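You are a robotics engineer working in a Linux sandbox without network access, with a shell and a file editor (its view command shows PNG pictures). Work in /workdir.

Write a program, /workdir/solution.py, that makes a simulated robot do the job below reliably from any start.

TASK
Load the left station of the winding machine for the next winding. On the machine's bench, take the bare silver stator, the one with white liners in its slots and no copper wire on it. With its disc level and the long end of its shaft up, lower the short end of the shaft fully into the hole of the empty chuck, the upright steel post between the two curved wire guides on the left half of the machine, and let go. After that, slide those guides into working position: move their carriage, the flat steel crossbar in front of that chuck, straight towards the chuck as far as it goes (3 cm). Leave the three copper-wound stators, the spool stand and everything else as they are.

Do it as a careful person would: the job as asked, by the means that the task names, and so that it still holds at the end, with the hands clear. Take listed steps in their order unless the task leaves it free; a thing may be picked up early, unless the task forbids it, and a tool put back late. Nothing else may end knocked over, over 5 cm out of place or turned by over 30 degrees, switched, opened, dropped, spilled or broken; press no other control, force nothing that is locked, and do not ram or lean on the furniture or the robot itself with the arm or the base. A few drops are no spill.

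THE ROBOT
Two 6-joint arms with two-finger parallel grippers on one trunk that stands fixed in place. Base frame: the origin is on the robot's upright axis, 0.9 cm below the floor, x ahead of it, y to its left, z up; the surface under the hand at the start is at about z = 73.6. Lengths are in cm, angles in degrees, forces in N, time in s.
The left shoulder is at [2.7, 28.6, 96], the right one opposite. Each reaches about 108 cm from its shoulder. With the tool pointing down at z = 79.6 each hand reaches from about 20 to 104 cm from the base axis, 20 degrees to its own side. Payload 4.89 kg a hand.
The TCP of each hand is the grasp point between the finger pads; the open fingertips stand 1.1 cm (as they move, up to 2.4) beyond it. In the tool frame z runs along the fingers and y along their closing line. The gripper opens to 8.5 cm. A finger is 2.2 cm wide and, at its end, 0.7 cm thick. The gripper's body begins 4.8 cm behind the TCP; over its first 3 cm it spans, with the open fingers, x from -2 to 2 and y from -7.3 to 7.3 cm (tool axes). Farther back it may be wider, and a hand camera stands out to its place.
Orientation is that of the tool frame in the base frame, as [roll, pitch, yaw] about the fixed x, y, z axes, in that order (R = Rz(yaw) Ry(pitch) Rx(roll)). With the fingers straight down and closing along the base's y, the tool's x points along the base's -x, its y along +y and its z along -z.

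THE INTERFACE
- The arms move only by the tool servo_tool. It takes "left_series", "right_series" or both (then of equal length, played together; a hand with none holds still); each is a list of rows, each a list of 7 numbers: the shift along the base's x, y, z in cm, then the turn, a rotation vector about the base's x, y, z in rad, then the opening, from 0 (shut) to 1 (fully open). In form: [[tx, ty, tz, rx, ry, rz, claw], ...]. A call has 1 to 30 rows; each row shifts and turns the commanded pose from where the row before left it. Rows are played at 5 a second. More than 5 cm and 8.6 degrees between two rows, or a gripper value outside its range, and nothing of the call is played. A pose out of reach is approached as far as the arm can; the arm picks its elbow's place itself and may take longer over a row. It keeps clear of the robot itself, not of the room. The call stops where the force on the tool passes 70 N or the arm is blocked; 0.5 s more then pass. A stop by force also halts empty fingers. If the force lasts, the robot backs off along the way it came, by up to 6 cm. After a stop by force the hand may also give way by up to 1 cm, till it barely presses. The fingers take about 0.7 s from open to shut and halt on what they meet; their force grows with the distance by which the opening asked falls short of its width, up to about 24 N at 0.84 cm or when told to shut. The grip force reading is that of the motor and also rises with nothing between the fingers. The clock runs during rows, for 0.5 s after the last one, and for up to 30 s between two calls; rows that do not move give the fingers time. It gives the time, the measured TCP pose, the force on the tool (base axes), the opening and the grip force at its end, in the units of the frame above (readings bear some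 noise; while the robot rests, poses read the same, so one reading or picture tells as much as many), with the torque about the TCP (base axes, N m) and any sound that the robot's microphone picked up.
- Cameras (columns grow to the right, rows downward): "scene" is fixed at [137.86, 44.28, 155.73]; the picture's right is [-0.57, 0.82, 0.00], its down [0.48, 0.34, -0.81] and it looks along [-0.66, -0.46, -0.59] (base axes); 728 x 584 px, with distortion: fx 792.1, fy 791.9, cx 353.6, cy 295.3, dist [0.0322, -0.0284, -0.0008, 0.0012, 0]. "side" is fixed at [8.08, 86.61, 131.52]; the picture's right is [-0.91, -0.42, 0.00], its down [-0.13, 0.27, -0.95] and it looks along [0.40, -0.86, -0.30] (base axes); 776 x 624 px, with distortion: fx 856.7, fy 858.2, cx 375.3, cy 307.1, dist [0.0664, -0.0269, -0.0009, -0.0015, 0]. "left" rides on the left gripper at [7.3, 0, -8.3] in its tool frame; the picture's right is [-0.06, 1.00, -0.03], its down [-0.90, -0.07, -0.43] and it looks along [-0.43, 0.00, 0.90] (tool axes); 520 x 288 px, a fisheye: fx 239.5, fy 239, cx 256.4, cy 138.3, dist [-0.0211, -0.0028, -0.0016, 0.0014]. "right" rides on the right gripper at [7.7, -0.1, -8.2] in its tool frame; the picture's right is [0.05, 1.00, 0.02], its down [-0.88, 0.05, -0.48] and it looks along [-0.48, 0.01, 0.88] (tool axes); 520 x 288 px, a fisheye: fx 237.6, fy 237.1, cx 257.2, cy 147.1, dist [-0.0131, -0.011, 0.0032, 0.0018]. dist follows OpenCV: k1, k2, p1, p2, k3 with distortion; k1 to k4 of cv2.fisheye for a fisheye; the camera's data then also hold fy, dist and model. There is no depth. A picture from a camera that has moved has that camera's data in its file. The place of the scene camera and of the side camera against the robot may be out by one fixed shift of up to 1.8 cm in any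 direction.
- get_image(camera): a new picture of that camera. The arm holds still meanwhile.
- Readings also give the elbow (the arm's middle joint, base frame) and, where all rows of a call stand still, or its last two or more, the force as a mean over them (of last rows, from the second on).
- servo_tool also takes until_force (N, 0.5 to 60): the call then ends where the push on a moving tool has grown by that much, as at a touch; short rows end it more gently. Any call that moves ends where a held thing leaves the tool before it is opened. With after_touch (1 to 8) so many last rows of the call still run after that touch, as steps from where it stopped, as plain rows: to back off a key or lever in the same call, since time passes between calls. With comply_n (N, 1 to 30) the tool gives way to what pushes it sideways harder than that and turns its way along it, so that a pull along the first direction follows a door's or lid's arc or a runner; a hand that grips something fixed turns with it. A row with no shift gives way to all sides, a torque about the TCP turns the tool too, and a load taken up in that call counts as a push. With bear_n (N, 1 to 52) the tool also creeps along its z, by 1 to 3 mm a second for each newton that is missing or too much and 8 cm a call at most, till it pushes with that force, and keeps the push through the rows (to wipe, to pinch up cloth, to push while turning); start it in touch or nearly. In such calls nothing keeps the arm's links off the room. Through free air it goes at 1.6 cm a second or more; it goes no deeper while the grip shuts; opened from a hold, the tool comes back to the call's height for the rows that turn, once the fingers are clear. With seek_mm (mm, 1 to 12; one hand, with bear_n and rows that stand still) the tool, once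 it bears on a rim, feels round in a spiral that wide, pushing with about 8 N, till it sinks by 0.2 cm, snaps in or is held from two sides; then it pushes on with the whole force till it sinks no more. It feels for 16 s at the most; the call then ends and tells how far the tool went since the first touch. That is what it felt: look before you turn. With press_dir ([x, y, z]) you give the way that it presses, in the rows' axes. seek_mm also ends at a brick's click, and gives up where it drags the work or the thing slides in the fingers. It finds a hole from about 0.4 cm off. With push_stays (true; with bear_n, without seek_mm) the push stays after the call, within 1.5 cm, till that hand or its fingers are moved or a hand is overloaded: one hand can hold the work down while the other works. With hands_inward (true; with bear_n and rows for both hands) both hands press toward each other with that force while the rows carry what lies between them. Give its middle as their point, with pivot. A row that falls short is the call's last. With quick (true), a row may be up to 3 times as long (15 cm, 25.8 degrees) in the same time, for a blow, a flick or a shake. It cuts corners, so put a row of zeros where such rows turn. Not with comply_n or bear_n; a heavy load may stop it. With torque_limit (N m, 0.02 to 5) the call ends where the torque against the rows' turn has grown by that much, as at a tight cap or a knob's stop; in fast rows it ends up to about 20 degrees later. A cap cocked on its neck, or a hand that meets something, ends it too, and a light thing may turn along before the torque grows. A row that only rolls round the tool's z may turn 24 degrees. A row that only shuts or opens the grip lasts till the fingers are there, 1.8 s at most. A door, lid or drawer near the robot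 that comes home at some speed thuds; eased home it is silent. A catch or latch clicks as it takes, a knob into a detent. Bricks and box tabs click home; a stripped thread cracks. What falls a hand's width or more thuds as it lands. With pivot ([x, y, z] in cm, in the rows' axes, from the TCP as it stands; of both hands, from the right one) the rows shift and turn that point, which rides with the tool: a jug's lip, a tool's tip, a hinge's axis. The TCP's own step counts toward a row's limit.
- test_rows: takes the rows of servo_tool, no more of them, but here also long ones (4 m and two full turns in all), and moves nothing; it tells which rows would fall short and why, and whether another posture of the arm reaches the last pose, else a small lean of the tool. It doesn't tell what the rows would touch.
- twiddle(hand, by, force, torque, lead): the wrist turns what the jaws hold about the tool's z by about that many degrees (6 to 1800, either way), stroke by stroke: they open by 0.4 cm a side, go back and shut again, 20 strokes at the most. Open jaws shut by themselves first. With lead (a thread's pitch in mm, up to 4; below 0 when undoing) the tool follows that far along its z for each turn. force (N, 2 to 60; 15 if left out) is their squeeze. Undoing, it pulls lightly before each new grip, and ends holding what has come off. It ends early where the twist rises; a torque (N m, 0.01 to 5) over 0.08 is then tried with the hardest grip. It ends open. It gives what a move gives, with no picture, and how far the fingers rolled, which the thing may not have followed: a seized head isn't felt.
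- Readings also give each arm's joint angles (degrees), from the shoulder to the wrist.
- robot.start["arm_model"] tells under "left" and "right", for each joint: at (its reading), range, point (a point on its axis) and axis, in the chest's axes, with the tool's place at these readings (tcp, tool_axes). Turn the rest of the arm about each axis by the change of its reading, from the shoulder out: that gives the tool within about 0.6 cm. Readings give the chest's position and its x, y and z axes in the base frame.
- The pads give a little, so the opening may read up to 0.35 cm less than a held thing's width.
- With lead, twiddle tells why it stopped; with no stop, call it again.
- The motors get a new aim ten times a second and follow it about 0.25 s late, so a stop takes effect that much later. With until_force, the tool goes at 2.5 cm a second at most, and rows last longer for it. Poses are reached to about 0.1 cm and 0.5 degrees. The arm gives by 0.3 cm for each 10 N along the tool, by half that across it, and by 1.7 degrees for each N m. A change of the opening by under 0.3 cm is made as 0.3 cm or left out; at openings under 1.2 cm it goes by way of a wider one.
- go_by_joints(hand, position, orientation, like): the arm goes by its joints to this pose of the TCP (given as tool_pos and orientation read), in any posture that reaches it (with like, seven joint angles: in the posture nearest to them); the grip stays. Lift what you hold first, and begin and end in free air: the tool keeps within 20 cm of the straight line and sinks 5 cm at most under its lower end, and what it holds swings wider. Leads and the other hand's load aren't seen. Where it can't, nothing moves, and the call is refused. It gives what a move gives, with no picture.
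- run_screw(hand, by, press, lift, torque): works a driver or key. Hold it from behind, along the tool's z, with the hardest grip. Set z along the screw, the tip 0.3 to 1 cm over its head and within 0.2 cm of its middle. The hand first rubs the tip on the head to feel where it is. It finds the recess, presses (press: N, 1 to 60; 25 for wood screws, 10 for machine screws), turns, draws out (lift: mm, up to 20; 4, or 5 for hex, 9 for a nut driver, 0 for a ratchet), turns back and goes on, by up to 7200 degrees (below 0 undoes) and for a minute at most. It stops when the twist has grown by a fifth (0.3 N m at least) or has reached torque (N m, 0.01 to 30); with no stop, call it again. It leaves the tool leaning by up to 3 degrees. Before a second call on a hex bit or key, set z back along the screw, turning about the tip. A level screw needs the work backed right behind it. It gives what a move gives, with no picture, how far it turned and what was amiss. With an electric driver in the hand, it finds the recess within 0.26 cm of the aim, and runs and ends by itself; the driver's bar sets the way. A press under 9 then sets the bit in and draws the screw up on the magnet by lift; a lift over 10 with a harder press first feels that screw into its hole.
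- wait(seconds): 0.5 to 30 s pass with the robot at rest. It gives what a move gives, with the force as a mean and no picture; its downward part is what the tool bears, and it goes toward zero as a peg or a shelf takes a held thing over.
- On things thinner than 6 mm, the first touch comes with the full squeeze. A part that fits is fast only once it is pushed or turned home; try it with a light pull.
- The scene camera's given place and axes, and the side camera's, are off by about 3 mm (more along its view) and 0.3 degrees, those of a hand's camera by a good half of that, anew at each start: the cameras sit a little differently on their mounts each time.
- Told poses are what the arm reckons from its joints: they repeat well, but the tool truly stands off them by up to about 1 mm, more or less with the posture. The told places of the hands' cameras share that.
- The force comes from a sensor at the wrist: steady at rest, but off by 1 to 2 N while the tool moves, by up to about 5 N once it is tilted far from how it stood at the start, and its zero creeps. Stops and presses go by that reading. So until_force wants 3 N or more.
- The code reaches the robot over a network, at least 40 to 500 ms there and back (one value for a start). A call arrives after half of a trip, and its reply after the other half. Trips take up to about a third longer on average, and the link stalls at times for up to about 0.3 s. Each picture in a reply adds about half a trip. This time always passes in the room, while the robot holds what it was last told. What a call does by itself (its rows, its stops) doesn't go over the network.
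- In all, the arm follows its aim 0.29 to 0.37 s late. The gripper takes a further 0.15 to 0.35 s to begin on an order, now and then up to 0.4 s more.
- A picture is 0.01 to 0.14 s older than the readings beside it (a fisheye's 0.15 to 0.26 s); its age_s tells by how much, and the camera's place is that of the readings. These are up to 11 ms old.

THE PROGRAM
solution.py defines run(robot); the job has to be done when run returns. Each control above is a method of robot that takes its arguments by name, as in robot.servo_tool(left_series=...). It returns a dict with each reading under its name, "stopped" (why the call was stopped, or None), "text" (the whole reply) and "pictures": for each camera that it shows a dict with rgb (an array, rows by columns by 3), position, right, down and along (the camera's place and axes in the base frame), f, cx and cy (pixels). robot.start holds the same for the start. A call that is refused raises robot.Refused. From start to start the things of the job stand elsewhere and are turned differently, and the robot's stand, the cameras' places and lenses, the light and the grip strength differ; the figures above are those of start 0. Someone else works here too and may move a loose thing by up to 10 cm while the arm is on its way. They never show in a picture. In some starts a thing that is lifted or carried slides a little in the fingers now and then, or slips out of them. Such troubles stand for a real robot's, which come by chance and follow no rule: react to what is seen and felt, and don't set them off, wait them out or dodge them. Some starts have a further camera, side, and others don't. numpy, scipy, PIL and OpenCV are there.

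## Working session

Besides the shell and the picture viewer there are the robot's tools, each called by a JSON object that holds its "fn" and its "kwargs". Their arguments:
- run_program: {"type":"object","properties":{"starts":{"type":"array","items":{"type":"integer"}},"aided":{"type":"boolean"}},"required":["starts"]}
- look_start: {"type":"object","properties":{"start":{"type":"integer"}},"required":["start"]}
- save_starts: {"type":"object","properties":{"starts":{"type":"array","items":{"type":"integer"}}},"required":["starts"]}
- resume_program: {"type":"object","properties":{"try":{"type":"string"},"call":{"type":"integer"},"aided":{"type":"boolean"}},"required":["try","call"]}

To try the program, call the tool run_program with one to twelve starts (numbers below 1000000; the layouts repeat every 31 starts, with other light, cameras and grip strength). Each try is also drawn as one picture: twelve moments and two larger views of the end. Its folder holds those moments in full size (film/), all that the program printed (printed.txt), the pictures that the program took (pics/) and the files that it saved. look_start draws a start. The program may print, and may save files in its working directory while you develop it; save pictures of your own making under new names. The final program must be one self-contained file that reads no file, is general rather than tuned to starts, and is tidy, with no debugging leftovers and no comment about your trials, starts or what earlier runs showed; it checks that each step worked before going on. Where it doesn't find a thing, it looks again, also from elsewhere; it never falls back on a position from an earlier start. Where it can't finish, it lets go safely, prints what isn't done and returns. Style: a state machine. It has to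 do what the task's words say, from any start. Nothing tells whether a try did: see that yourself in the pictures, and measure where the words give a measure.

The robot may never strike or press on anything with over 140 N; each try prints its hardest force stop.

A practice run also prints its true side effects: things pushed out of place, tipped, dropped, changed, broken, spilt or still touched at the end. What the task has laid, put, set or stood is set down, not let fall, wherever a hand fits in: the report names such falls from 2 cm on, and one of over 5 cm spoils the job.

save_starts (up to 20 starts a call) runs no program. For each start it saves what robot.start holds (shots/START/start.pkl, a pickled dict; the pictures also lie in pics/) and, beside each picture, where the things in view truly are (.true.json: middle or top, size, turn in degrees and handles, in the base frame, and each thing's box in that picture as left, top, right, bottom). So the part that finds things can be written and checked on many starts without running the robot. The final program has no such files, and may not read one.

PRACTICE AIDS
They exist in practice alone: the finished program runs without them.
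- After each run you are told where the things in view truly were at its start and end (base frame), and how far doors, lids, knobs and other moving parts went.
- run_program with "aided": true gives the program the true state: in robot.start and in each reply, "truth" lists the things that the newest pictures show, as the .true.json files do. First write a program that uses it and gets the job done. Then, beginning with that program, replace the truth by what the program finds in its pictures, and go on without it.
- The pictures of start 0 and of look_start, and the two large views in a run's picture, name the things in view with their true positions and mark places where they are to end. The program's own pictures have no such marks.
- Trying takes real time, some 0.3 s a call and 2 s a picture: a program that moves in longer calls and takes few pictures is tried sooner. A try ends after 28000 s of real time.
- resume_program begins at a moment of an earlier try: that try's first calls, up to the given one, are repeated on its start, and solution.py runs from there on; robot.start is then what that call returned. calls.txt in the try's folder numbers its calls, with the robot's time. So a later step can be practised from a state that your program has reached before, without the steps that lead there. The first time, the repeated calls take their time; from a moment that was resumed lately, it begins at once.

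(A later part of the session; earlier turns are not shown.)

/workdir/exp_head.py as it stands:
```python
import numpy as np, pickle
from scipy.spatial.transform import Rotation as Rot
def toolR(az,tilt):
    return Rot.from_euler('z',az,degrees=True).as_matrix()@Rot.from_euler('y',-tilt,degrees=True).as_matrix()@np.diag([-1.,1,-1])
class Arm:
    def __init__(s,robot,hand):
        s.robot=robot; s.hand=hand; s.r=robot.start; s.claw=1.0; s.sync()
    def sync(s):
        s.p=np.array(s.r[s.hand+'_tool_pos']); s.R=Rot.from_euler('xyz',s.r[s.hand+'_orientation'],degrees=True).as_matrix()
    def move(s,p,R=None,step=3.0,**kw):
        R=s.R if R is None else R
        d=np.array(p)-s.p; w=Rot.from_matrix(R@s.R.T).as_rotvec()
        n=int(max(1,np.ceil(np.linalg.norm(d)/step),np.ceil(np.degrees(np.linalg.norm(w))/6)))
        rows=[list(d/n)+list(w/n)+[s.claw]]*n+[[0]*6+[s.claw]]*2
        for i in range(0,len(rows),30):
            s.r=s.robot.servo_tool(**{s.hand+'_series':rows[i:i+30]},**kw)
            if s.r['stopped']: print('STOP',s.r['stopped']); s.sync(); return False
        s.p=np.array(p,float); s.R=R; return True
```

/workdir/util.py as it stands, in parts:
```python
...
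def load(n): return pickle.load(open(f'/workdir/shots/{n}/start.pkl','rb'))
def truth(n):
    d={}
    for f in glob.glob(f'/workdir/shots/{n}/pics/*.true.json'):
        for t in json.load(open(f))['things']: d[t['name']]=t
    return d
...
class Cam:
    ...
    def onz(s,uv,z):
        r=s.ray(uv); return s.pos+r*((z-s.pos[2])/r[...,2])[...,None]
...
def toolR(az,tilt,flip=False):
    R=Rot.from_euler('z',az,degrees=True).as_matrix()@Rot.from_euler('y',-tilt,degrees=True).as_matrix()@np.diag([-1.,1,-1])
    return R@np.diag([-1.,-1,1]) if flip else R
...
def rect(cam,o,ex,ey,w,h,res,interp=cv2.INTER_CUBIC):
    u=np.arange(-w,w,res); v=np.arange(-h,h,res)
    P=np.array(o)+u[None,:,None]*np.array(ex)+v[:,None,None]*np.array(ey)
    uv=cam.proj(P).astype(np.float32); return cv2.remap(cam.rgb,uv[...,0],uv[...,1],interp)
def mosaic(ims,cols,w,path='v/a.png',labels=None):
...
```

View /workdir/v/a.png

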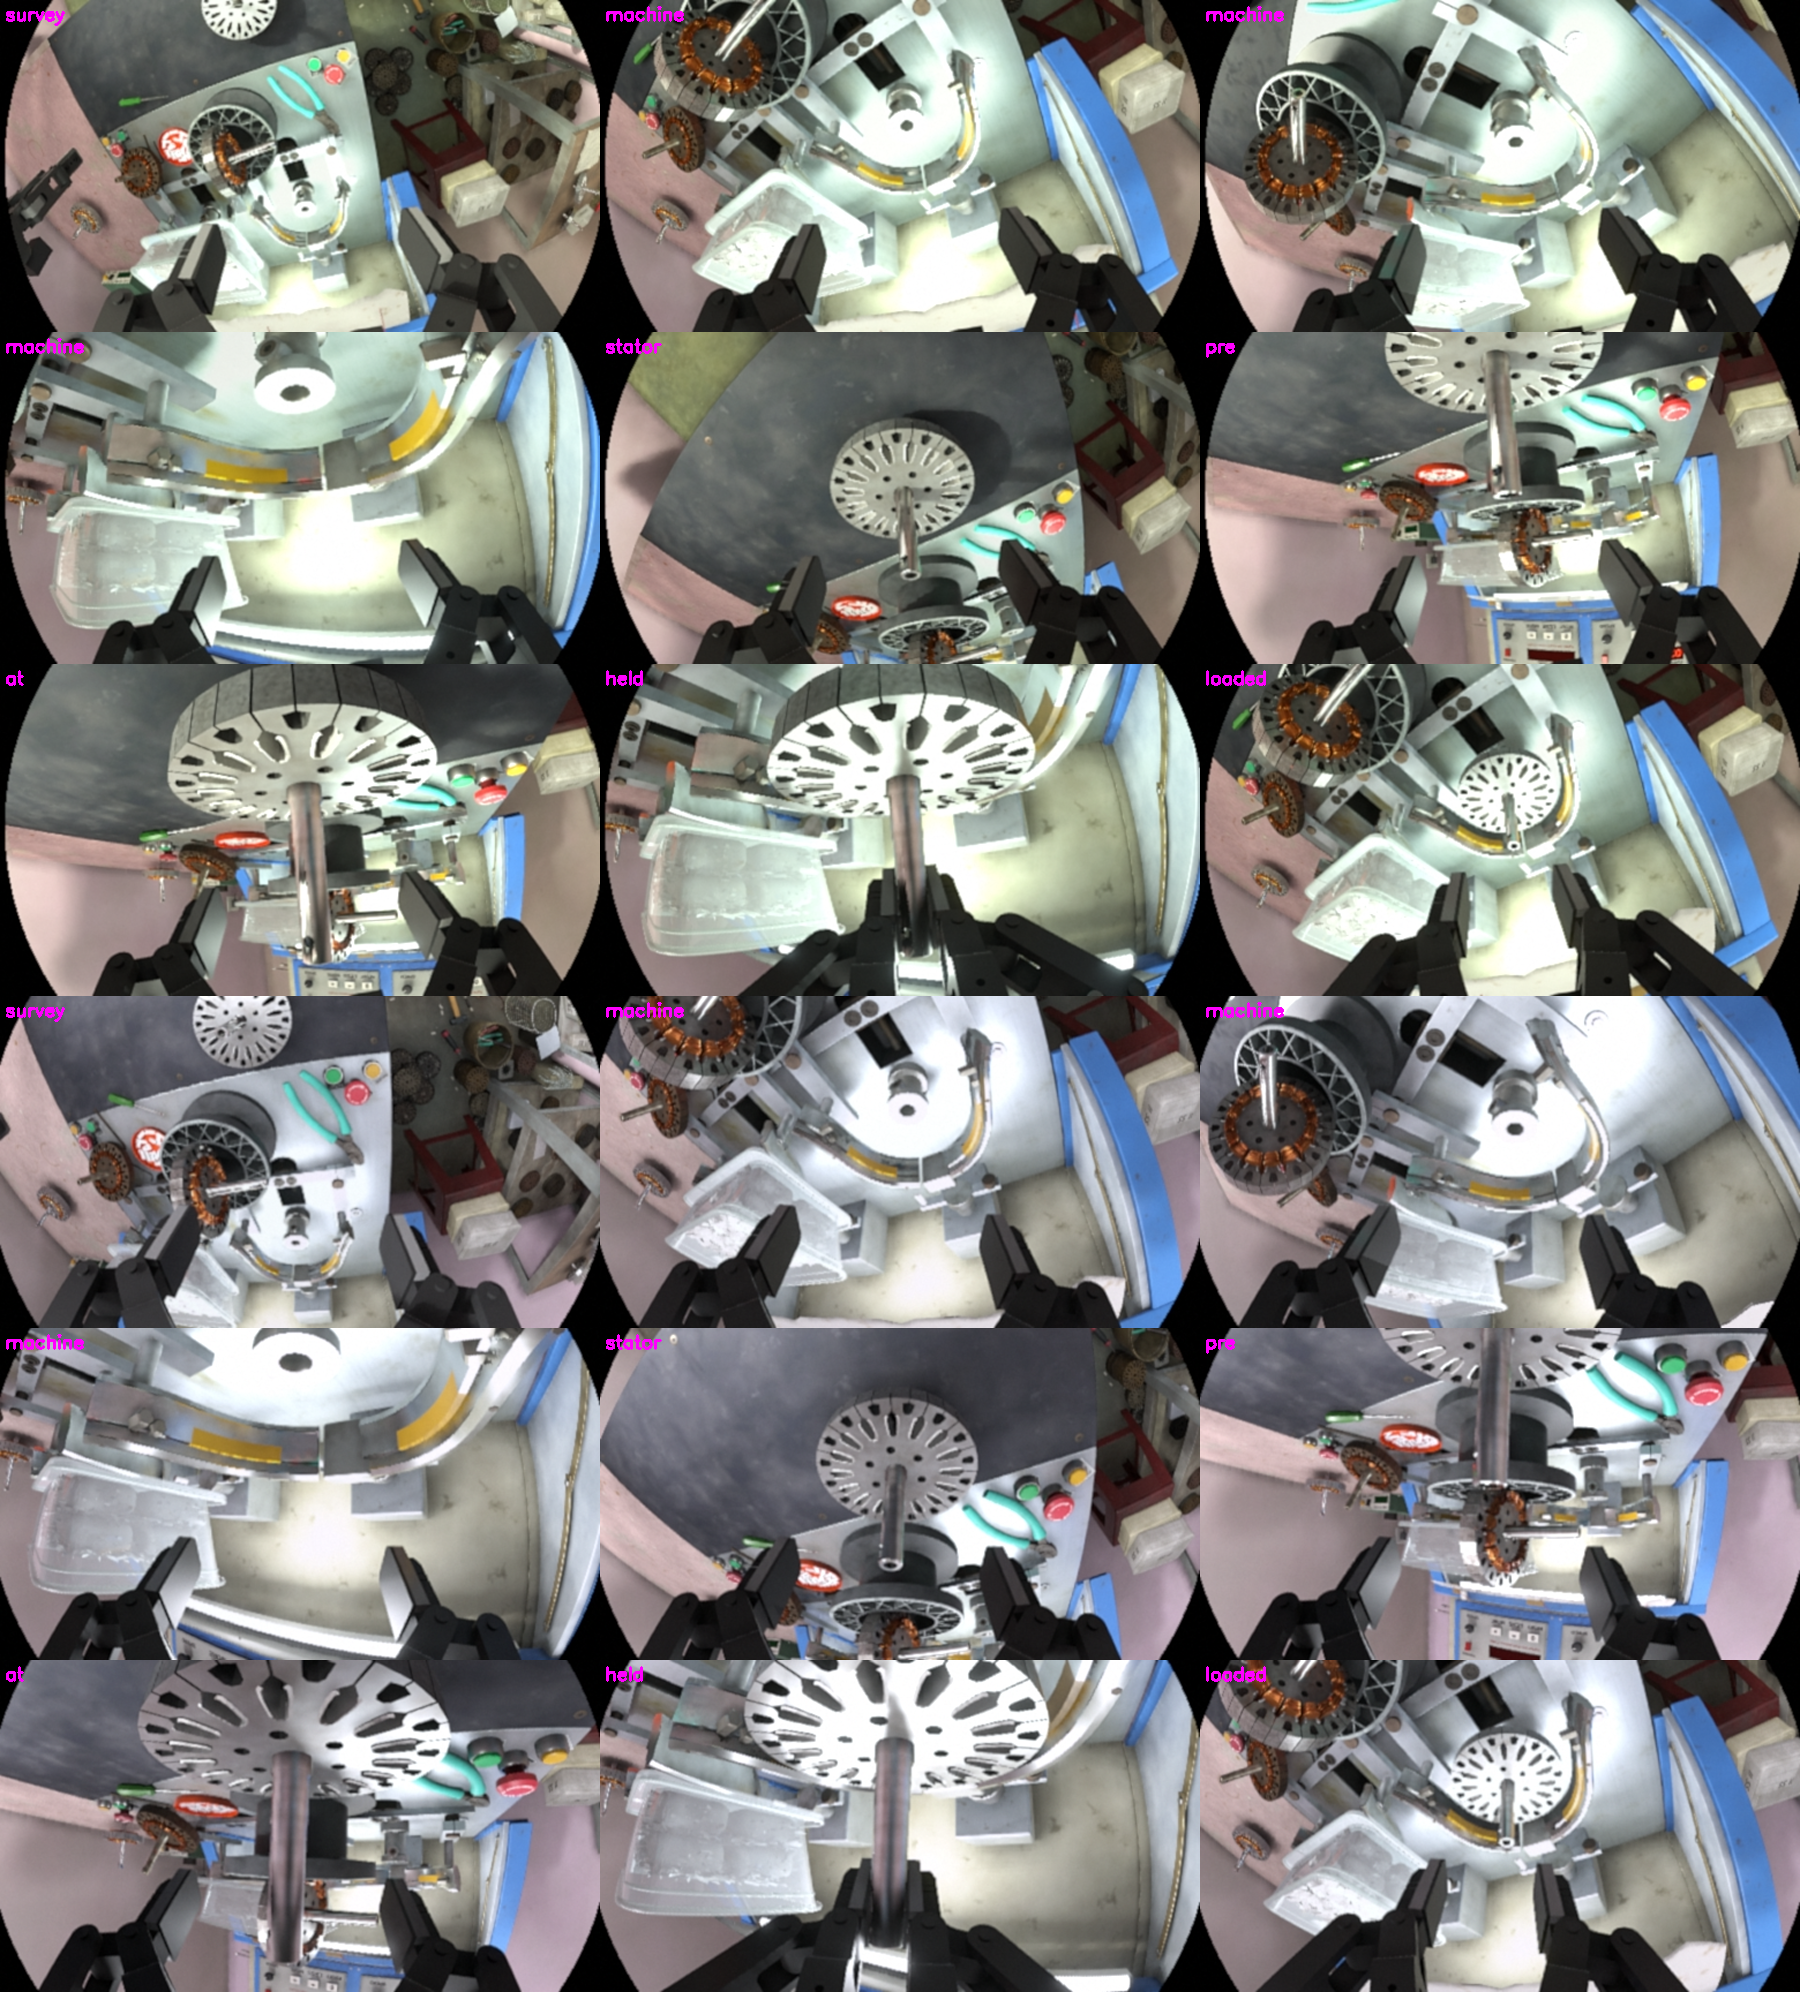

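```bash
cd /workdir; python3 -c "
from util import *
L=[]
for n,cam,h,ax in ((3,'side','left',0),(0,'side','right',0),(8,'scene','right',1)):
    s=load(n); c=Cam(s['pictures'][cam]); p=np.array(s[h+'_tool_pos']); print(c.pos-p)
    ex=(-1,0,0) if ax==0 else (0,1,0)
    im=rect(c,p+[0,0,9],ex,(0,0,-1),12,12,.04); im=np.ascontiguousarray((255*(im/255.)**.6).astype(np.uint8))
    for i in range(-12,13,2):
        u=int((i+12)/.04); cv2.line(im,(u,0),(u,600),(0,255,0),1) if i%4==0 else 0; cv2.putText(im,str(i),(u,595),0,.4,(255,0,0))
    for j in range(-2,21,2):
        v=int((21-j)/.04); cv2.line(im,(0,v),(600,v),(0,255,0),1) if j%4==0 else 0; cv2.putText(im,str(j),(0,v),0,.4,(255,0,0))
    L.append(im)
mosaic(L,3,600)
"
```

```text
[-6.78 51.83 -0.34]
[-48.52 123.53  31.94]
[63.66 -3.85 49.37]
```

View /workdir/v/a.png

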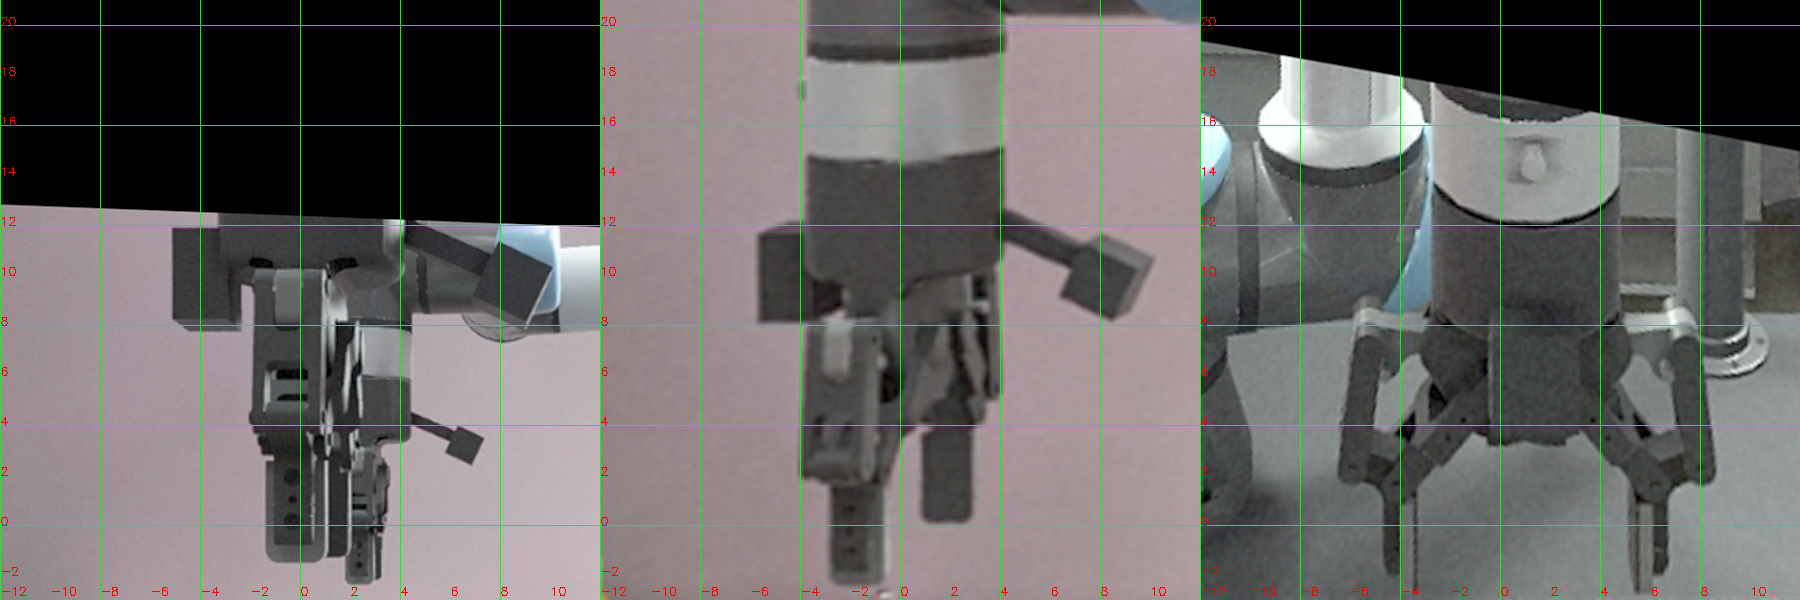

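```bash
cd /workdir; python3 -c "
from util import *
s=load(0); c=Cam(s['pictures']['side']); M=Rot.from_euler('z',-4.7,degrees=True).as_matrix()
for n,uv in (('table far',(500,272)),('table corner',(680,315)),('bench r-front',(612,402)),('bench l-front',(465,612)),('bench l-back',(243,537)),('bench r-back',(470,375)),('mach left',(30,472))):
    p=c.onz(np.array(uv,float),73.6); print(n,p,M.T@(p-(89.8,-9.7,73.6)))
for n in range(20):
    t=truth(n); c=np.array(t['left chuck bore']['top']); k=t['bare lined stator']['size'][0]/12.1; ax=t['left wire guide carriage']['axis']; M=Rot.from_euler('z',np.arctan2(ax[1],ax[0])).as_matrix(); c[2]=t['bare lined stator']['foot_top_z'][0]
    f=lambda nm:(M.T@(np.array(t[nm]['centre'])-c)/k).round(1) if nm in t else None
    print(n,'%.3f %.1f'%(k,(c[2]-.9)/k),f('bare lined stator'),f('wound stator'),f('small green screwdriver'),f('cutting pliers'),f('left wire guide carriage'))
"
cat exp_head.py > solution.py; cat >> solution.py <<'EOF'
def run(robot):
    T={}; log=open('log.txt','w')
    def print(*a): log.write(' '.join(map(str,a))+'\n'); log.flush()
    globals()['print']=print
    def upd(r): T.update({t['name']:t for t in (r['truth'] if isinstance(r['truth'],list) else r['truth']['things'])})
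    upd(robot.start)
    c=np.array(T['left chuck bore']['top']); b=T['bare lined stator']; yaw=T['left chuck bore']['yaw']+90
    k=b['size'][0]/12.1; c[2]+=2.65*k; bench=b['foot_top_z'][0]
    M=Rot.from_euler('z',yaw,degrees=True).as_matrix(); o=np.array([c[0],c[1],bench])
    ra=Arm(robot,'right'); ra.move([ra.p[0],ra.p[1],120]); ra.move((30,-68,120),toolR(-45,0))
    a=Arm(robot,'left'); shots=[]
    def shot(tag,cams=('left',)):
        for cam in cams:
            r=robot.get_image(camera=cam); upd(r); p=dict(r['pictures'][cam]); p.update(tag=tag,cam=cam,truth=dict(T),tcp=a.r['left_tool_pos'],ori=a.r['left_orientation']); shots.append(p)
        pickle.dump(shots,open('shots.pkl','wb')); show(tag)
    def show(tag):
        r=a.r; s=T['bare lined stator']; print(tag,r['t'],r['left_tool_pos'],r['left_orientation'],r.get('left_mean force',r['left_wrist_force']),r['left_gripper_width'],r['stopped'],'|',s['centre'],s['tilt'],T['left wire guide carriage']['now'])
    a.move([a.p[0],a.p[1],118]); a.move((66,14,116),toolR(-20,10)); shot('survey')
    for off,az,tilt in (((-11,5,20),-25,20),((-7,7,15),-55,25),((-1.5,1,10.2*k),-30,55)):
        a.move(c+M@np.array(off),toolR(yaw+az,tilt)); shot('machine')
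    a.move(a.p+[0,0,8]);
    a.move(c+M@np.array((-20,10,28)),toolR(yaw-30,30))
    a.move(o+M@np.array((-42*k,-13*k,36)),toolR(yaw-10,-20)); shot('bench')
    for attempt in range(3):
        b=T['bare lined stator']; top=np.array(b['centre'][:2]+[bench+12.25*k])
        az=np.degrees(np.arctan2(top[1]-42,top[0]-6))+10
        a.move(top+[0,0,12],toolR(az+50,0)); shot('stator')
        if np.linalg.norm(np.array(T['bare lined stator']['centre'])-b['centre'])>1: continue
        R=toolR(az,25); a.move(top+[0,0,4]+5*R[:,0]*[1,1,0],R); shot('stator')
        R=toolR(az,55); g=top+[0,0,-2.6*k]
        if np.linalg.norm(np.array(T['bare lined stator']['centre'])-b['centre'])>1: a.move(a.p+[0,0,8]); continue
        if T['bare lined stator']['tilt']>3: return
        a.move(g+[0,0,4],R); shot('pre')
        if np.linalg.norm(np.array(T['bare lined stator']['centre'])-b['centre'])<.2: break
        a.move(a.p+[0,0,10])
    a.move(g,step=1.5); shot('at')
    if np.linalg.norm(np.array(T['bare lined stator']['centre'])-b['centre'])>.2: return
    a.r=robot.servo_tool(left_series=[[0]*6+[x] for x in (.5,.3,.25,.2,.15,.1,0,0,0)]); a.claw=0; show('shut')
    h=c+[0,0,(12.25-2.6)*k]
    for p,R in ((g+[0,0,4],None),([g[0],g[1],h[2]+16*k],None),(h+M@np.array((-14,10,16*k)),toolR(yaw-30,55)),(h+[0,0,6*k],None),(h+[0,0,1],None)):
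        ok=a.move(p,R,step=2); shot('held')
        if not ok or a.r['left_gripper_width']<.8:
            robot.wait(seconds=3); shot('lost',('scene',)); return
    a.r=robot.servo_tool(left_series=[[0,0,-.2,0,0,0,0]]*22,until_force=5); a.sync(); show('touch')
    a.r=robot.servo_tool(left_series=[[0]*7]*5,bear_n=12,seek_mm=5,press_dir=[0,0,-1]); a.sync(); shot('in')
    if a.p[2]>h[2]-2: return
    a.claw=.5; a.r=robot.servo_tool(left_series=[[0]*6+[.5]]*3); show('open')
    a.move(a.p+[0,0,8]-3*a.R[:,2],step=1.5)
    a.move(c+M@np.array((-11,5,20)),toolR(yaw-25,20)); shot('loaded')
    a.claw=0; R=toolR(yaw-15,15)
    p=o+M@np.array((-12.05*k-3.5,4.9*k,3.1))
    a.move(p+[0,0,12],R); a.move(p+[0,0,1],step=1.5,until_force=8); shot('prepush',('left','scene'))
    a.move(p+[0,0,-2],step=.2,until_force=4); show('bench'); print('tcp over bench',a.p[2]-bench)
    a.move(a.p+[0,0,.5])
    a.move(a.p+M[:,0]*7,step=.4,until_force=4); upd(a.r); show('contact'); print('contact x',(M.T@(a.p-o))[0]+12.05*k)
    for i in range(10):
        ok=a.move(a.p+M[:,0]*.4,step=.2,until_force=25); upd(a.r); show('push')
        if abs(a.r['left_wrist_force'][0])>35 or not ok: break
    shot('pushed',('left','scene'))
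    a.move(a.p-M[:,0]*2,step=1); a.move(a.p+[0,0,14]); a.claw=1
    a.move(c+M@np.array((-11,5,20)),toolR(yaw-25,20)); shot('end')
EOF
```

```text
table far [  68.32 -119.39   73.6 ] [ -12.42 -111.08    0.  ]
table corner [  22.77 -101.51   73.6 ] [-59.28 -97.     0.  ]
bench r-front [ 27.58 -48.49  73.6 ] [-58.83 -43.76   0.  ]
bench l-front [31.79 12.99 73.6 ] [-59.67  17.86   0.  ]
bench l-back [60.77 10.9  73.6 ] [-30.62  18.15   0.  ]
bench r-back [ 52.62 -49.77  73.6 ] [-33.77 -42.98   0.  ]
mach left [96.44  9.28 73.6 ] [ 5.06 19.46  0.  ]
0 1.000 72.7 [-40.6 -12.2   6.1] [-21.   -5.2  13.5] [-33.3 -24.7   6.5] None [-3.6 -0.1  5.8]
1 0.983 71.3 [-52.6   5.3   6.1] [-21.   -5.1  13.5] [-27.8 -21.9   0.7] None [-3.6  0.   5.8]
2 1.017 70.6 [-48.1 -20.9   6.1] None None None [-3.5  0.   5.8]
3 1.124 71.4 [-38.2   1.3   6.1] [-20.8  -5.2  13.4] [-29.1 -25.7   5.8] None [-3.5 -0.   5.7]
4 0.992 71.0 [-49.7  -1.3   6. ] [-20.8  -5.1  13.4] None None [-3.5 -0.1  5.7]
5 0.975 71.5 [-45.6   1.    6.1] None None None [-3.5 -0.1  5.7]
6 0.983 72.0 [-42.4 -44.6   6.1] None [-27.6 -21.9   0.8] None [-3.5 -0.1  5.8]
7 1.017 71.4 [-42.7   1.8   6. ] [-20.8  -5.   13.4] [-33.6 -24.7   0.7] None [-3.4 -0.1  5.7]
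8 1.116 72.0 [-38.4   0.3   6.2] [-20.9  -5.2  13.5] [-29.7 -22.3   0.7] None [-3.6 -0.   5.8]
9 1.107 71.4 [-52.1   4.4   6.1] [-20.9  -5.1  13.5] [-33.  -19.6   0.7] None [-3.6  0.   5.8]
10 1.091 71.7 [-52.4  -7.    6.1] [-20.9  -5.1  13.5] [-32.8 -21.9   0.6] [-20.3   9.8   0.6] [-3.6 -0.   5.8]
11 1.017 72.7 [-45.7 -10.3   6.2] [-20.9  -5.2  13.6] [-29.3 -20.4   0.8] None [-3.5 -0.1  5.8]
12 0.967 71.8 [-41.5   0.9   6.1] [-20.9  -5.1  13.5] None None [-3.5  0.   5.8]
13 0.975 72.4 [-52.3 -11.1   6.1] [-20.8  -5.2  13.4] [-32.9 -24.5   0.7] None [-3.6 -0.   5.7]
14 1.132 71.4 [-41.  -13.6   6.1] [-20.9  -5.   13.4] [-29.5 -22.8   0.7] [-20.2   8.6   0.5] [-3.6 -0.   5.7]
15 0.992 71.3 [-50.4 -27.1   6. ] None None None [-3.6 -0.   5.7]
16 0.967 71.3 [-47.2  15.3   6.1] [-20.9  -5.2  13.5] [-33.  -20.9   0.7] None [-3.5 -0.1  5.8]
17 1.000 70.7 [-53.1 -34.9   6.1] None [-30.  -24.4   6. ] None [-3.6 -0.1  5.8]
18 0.992 72.6 [-43.3 -20.9   6.2] [-20.9  -5.   13.5] None None [-3.6  0.   5.7]
19 1.008 71.2 [-47.4 -39.6   6. ] [-20.8  -5.1  13.4] [-28.4 -24.1   5.9] [-22.8   4.9   0.5] [-3.6 -0.1  5.8]
```

{"fn": "run_program", "kwargs": {"starts": [1,3], "aided": true}}

```text
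start 1: the program ran to its end; ended at 51 s after 24 calls; force stops 0; side effects: none; picture: runs/004_start1/film.png
truly, at the start (base frame, cm): bare lined stator middle [35.0, 9.2, 77.0], turned -144.0 degrees; left chuck bore top [86.6, 3.0, 75.4], turned -91.0 degrees; left wire guide carriage middle [83.1, 3.1, 76.7], slid to 0.0 (shut 0.0, open 2.8); wound stator middle [65.9, -1.6, 84.3], turned 130.0 degrees; slot liner middle [81.8, -15.2, 89.9], turned -78.0 degrees; slot liner middle [81.9, -19.5, 89.9], turned -95.0 degrees; small green screwdriver middle [58.8, -18.0, 71.7], turned 87.0 degrees; slot liner middle [82.1, -24.9, 89.9], turned -92.0 degrees; grey spool stand middle [66.0, -4.2, 75.7], turned -91.0 degrees; slot wedge middle [65.4, -15.5, 71.5], turned 1.0 degrees; slot liner middle [84.1, -14.7, 89.9], turned -71.0 degrees; orange wedge dish middle [65.6, -19.1, 71.6], turned -91.0 degrees; slot liner middle [84.2, -19.5, 89.9], turned -97.0 degrees; rusty wound stator middle [65.8, -30.2, 76.7], turned -160.0 degrees; slot liner clump middle [84.2, -17.8, 88.2], turned -88.0 degrees; long hex key middle [61.6, -27.7, 71.3], turned -173.0 degrees
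truly, at the end (base frame, cm): bare lined stator middle [38.2, 4.6, 76.7], turned -144.0 degrees; left chuck bore top [86.6, 3.0, 75.4], turned -91.0 degrees; left wire guide carriage middle [83.1, 3.1, 76.7], slid to 0.0 (shut 0.0, open 2.8); left start button middle [59.0, 13.9, 72.0], slid to -0.0 (shut 0.0, open 0.4); left pause button middle [59.1, 19.3, 72.0], slid to -0.0 (shut 0.0, open 0.4); left emergency stop head middle [61.6, 16.7, 73.3], turned to -0.0 degrees (shut 0.0, open 45.0); left emergency stop middle [61.6, 16.7, 72.9], slid to -0.0 (shut 0.0, open 0.5); wound stator middle [65.9, -1.6, 84.3], turned 130.0 degrees; cutting pliers handle middle [64.4, 12.6, 71.5], turned to -0.0 degrees (shut 0.0, open -28.0); cutting pliers middle [65.2, 10.7, 71.5], turned 23.0 degrees; grey spool stand middle [66.0, -4.2, 75.7], turned -91.0 degrees; small green screwdriver middle [58.8, -18.0, 71.7], turned 87.0 degrees; slot wedge middle [65.4, -15.5, 71.5], turned 1.0 degrees; orange wedge dish middle [65.6, -19.1, 71.6], turned -91.0 degrees
truly, parts that move: left wire guide carriage slides from 0 (shut) to 28 (open) mm: 0 at the start, 0 to 0 on the way, 0 at the end; left pause button slides from 0 (shut) to 4 (open) mm: -0 at the start, -0 to -0 on the way, -0 at the end; left emergency stop head turns from 0 (shut) to 45 (open) degrees: -0 at the start, -0 to -0 on the way, -0 at the end; left emergency stop slides from 0 (shut) to 5 (open) mm: -0 at the start, -0 to -0 on the way, -0 at the end; left start button slides from 0 (shut) to 4 (open) mm: -0 at the start, -0 to -0 on the way, -0 at the end; cutting pliers handle turns from 0 (shut) to -28 (open) degrees: -0 at the start, -0 to -0 on the way, -0 at the end; left less key slides from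 0 (shut) to 3 (open) mm: -0 at the start, -0 to -0 on the way, -0 at the end; left reset key slides from 0 (shut) to 3 (open) mm: -0 at the start, -0 to -0 on the way, -0 at the end

start 3: the program ran to its end; ended at 46 s after 24 calls; force stops 0; side effects: none; picture: runs/004_start3/film.png
truly, at the start (base frame, cm): bare lined stator middle [53.3, -8.0, 87.9], turned 161.0 degrees; left chuck bore top [95.9, -13.3, 86.1], turned -95.0 degrees; left wire guide carriage middle [92.0, -13.0, 87.5], slid to 0.0 (shut 0.0, open 3.2); wound stator middle [72.1, -17.0, 96.2], turned 126.0 degrees; small green screwdriver middle [60.7, -39.1, 87.6], turned -78.0 degrees; grey spool stand middle [72.0, -19.9, 86.4], turned -95.0 degrees; long hex key middle [62.2, -47.3, 81.3], turned -145.0 degrees; orange wedge dish middle [70.4, -36.9, 81.7], turned -95.0 degrees; right start button middle [60.4, -49.7, 82.2], slid to -0.0 (shut 0.0, open 0.4); slot liner middle [89.2, -33.8, 103.0], turned -81.0 degrees; rusty wound stator middle [69.8, -49.5, 87.5], turned -164.0 degrees; slot liner middle [89.0, -38.6, 103.0], turned -99.0 degrees; right emergency stop head middle [62.9, -52.9, 83.6], turned to -0.0 degrees (shut 0.0, open 45.0); right emergency stop middle [62.9, -52.9, 83.2], slid to -0.0 (shut 0.0, open 0.5); slot liner middle [88.8, -44.7, 103.0], turned -96.0 degrees; left pause button middle [65.9, 7.3, 82.2], slid to -0.0 (shut 0.0, open 0.4)
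truly, at the end (base frame, cm): bare lined stator middle [48.6, -6.1, 87.5], turned 161.0 degrees; left chuck bore top [95.9, -13.3, 86.1], turned -95.0 degrees; left wire guide carriage middle [92.0, -13.0, 87.5], slid to 0.0 (shut 0.0, open 3.2); left start button middle [65.4, 1.1, 82.2], slid to -0.0 (shut 0.0, open 0.4); left pause button middle [65.9, 7.3, 82.2], slid to -0.0 (shut 0.0, open 0.4); left emergency stop head middle [68.5, 4.1, 83.6], turned to -0.0 degrees (shut 0.0, open 45.0); left emergency stop middle [68.5, 4.1, 83.2], slid to -0.0 (shut 0.0, open 0.5); cutting pliers handle middle [71.3, 0.9, 81.6], turned to -0.0 degrees (shut 0.0, open -28.0); cutting pliers middle [72.8, -0.9, 81.7], turned 40.0 degrees; wound stator middle [72.1, -17.0, 96.2], turned 126.0 degrees; grey spool stand middle [72.0, -19.9, 86.4], turned -95.0 degrees; left chuck screw middle [93.5, -13.1, 87.3], turned to 0.0 degrees (shut 0.0, open 360.0)
truly, parts that move: left wire guide carriage slides from 0 (shut) to 32 (open) mm: 0 at the start, 0 to 0 on the way, 0 at the end; right start button slides from 0 (shut) to 4 (open) mm: -0 at the start, -0 to -0 on the way, -0 at the end; right emergency stop head turns from 0 (shut) to 45 (open) degrees: -0 at the start, -0 to -0 on the way, -0 at the end; right emergency stop slides from 0 (shut) to 5 (open) mm: -0 at the start, -0 to -0 on the way, -0 at the end; left pause button slides from 0 (shut) to 4 (open) mm: -0 at the start, -0 to -0 on the way, -0 at the end; left emergency stop head turns from 0 (shut) to 45 (open) degrees: -0 at the start, -0 to -0 on the way, -0 at the end; left emergency stop slides from 0 (shut) to 5 (open) mm: -0 at the start, -0 to -0 on the way, -0 at the end; left start button slides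 from 0 (shut) to 4 (open) mm: -0 at the start, -0 to -0 on the way, -0 at the end
```

```bash
cd /workdir; cat runs/004_start1/log.txt runs/004_start3/log.txt; python3 -c "
from util import *
L=[];N=[]
for n in (1,3):
    S=[p for p in pickle.load(open(f'runs/004_start{n}/shots.pkl','rb')) if p['cam']=='left']
    for p in S[4:]: L.append(p['rgb']); N.append(p['tag'])
mosaic(L,3,480,labels=N)
"
```

```text
survey 13.8 [66.01, 13.99, 115.89] [179.9, 9.9, 160.0] [0.26, 0.85, -0.01] 8.51 None | [35.0, 9.2, 77.0] 0 0.0
machine 17.4 [75.68, 8.14, 97.95] [-180.0, 20.0, 154.0] [0.25, 1.08, -0.82] 8.51 None | [35.0, 9.2, 77.0] 0 0.0
machine 20.5 [79.72, 10.11, 92.94] [179.9, 25.1, 123.7] [-1.3, 0.6, 0.12] 8.51 None | [35.0, 9.2, 77.0] 0 0.0
machine 23.7 [85.06, 3.98, 88.0] [-179.9, 54.9, 148.9] [-0.08, 2.73, -1.81] 8.51 None | [35.0, 9.2, 77.0] 0 0.0
bench 32.8 [45.09, -9.04, 106.99] [179.9, -19.8, 168.8] [-0.87, -0.66, 1.01] 8.51 None | [35.0, 9.2, 77.0] 0 0.0
stator 36.4 [35.01, 9.23, 95.04] [-179.9, -0.1, -168.6] [-0.15, 0.13, -0.3] 8.51 None | [35.0, 9.2, 77.0] 0 0.0
stator 40.2 [31.48, 11.97, 87.07] [179.7, 25.2, 141.3] [-0.47, 0.98, -0.36] 8.51 None | [38.3, 4.5, 76.7] 26 0.0
stator 46.0 [38.34, 4.51, 95.03] [179.9, 0.2, -169.5] [-0.72, 0.44, 0.24] 8.51 None | [38.2, 4.6, 76.7] 26 0.0
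stator 49.9 [34.8, 7.45, 87.03] [179.7, 25.1, 140.3] [-0.4, 1.07, 0.07] 8.51 None | [38.2, 4.6, 76.7] 26 0.0
survey 10.2 [66.0, 13.96, 116.01] [-179.9, 9.9, 160.0] [-0.82, 0.51, 0.5] 8.52 None | [53.3, -8.0, 87.9] 0 0.0
machine 14.1 [85.37, -7.43, 109.11] [179.8, 19.8, 149.8] [-2.09, 0.91, 1.16] 8.52 None | [53.3, -8.0, 87.9] 0 0.0
machine 17.2 [89.47, -5.78, 104.16] [179.7, 25.0, 120.2] [-2.09, 0.54, 1.4] 8.52 None | [53.3, -8.0, 87.9] 0 0.0
machine 20.4 [94.46, -12.22, 100.58] [-179.7, 55.0, 145.2] [-3.32, 1.95, 1.75] 8.52 None | [53.3, -8.0, 87.9] 0 0.0
bench 28.9 [56.42, -16.92, 117.08] [-178.1, -4.2, 158.8] [-0.6, -0.1, 0.4] 8.52 None | [53.3, -8.0, 87.9] 0 0.0
stator 32.3 [62.1, -1.08, 106.82] [179.9, 15.4, -172.9] [-0.98, 1.23, -0.02] 8.52 None | [53.3, -8.0, 87.9] 0 0.0
stator 36.2 [58.49, 1.6, 98.81] [176.1, 40.6, 135.3] [-2.55, 1.64, 1.39] 8.52 None | [48.5, -6.0, 87.5] 26 0.0
stator 41.9 [57.33, 0.87, 106.86] [179.6, 15.6, -175.0] [-1.32, 1.38, 0.45] 8.52 None | [48.6, -6.1, 87.5] 26 0.0
stator 45.8 [53.82, 3.7, 98.87] [176.4, 40.6, 133.7] [-2.83, 1.58, 1.66] 8.52 None | [48.6, -6.1, 87.5] 26 0.0
```

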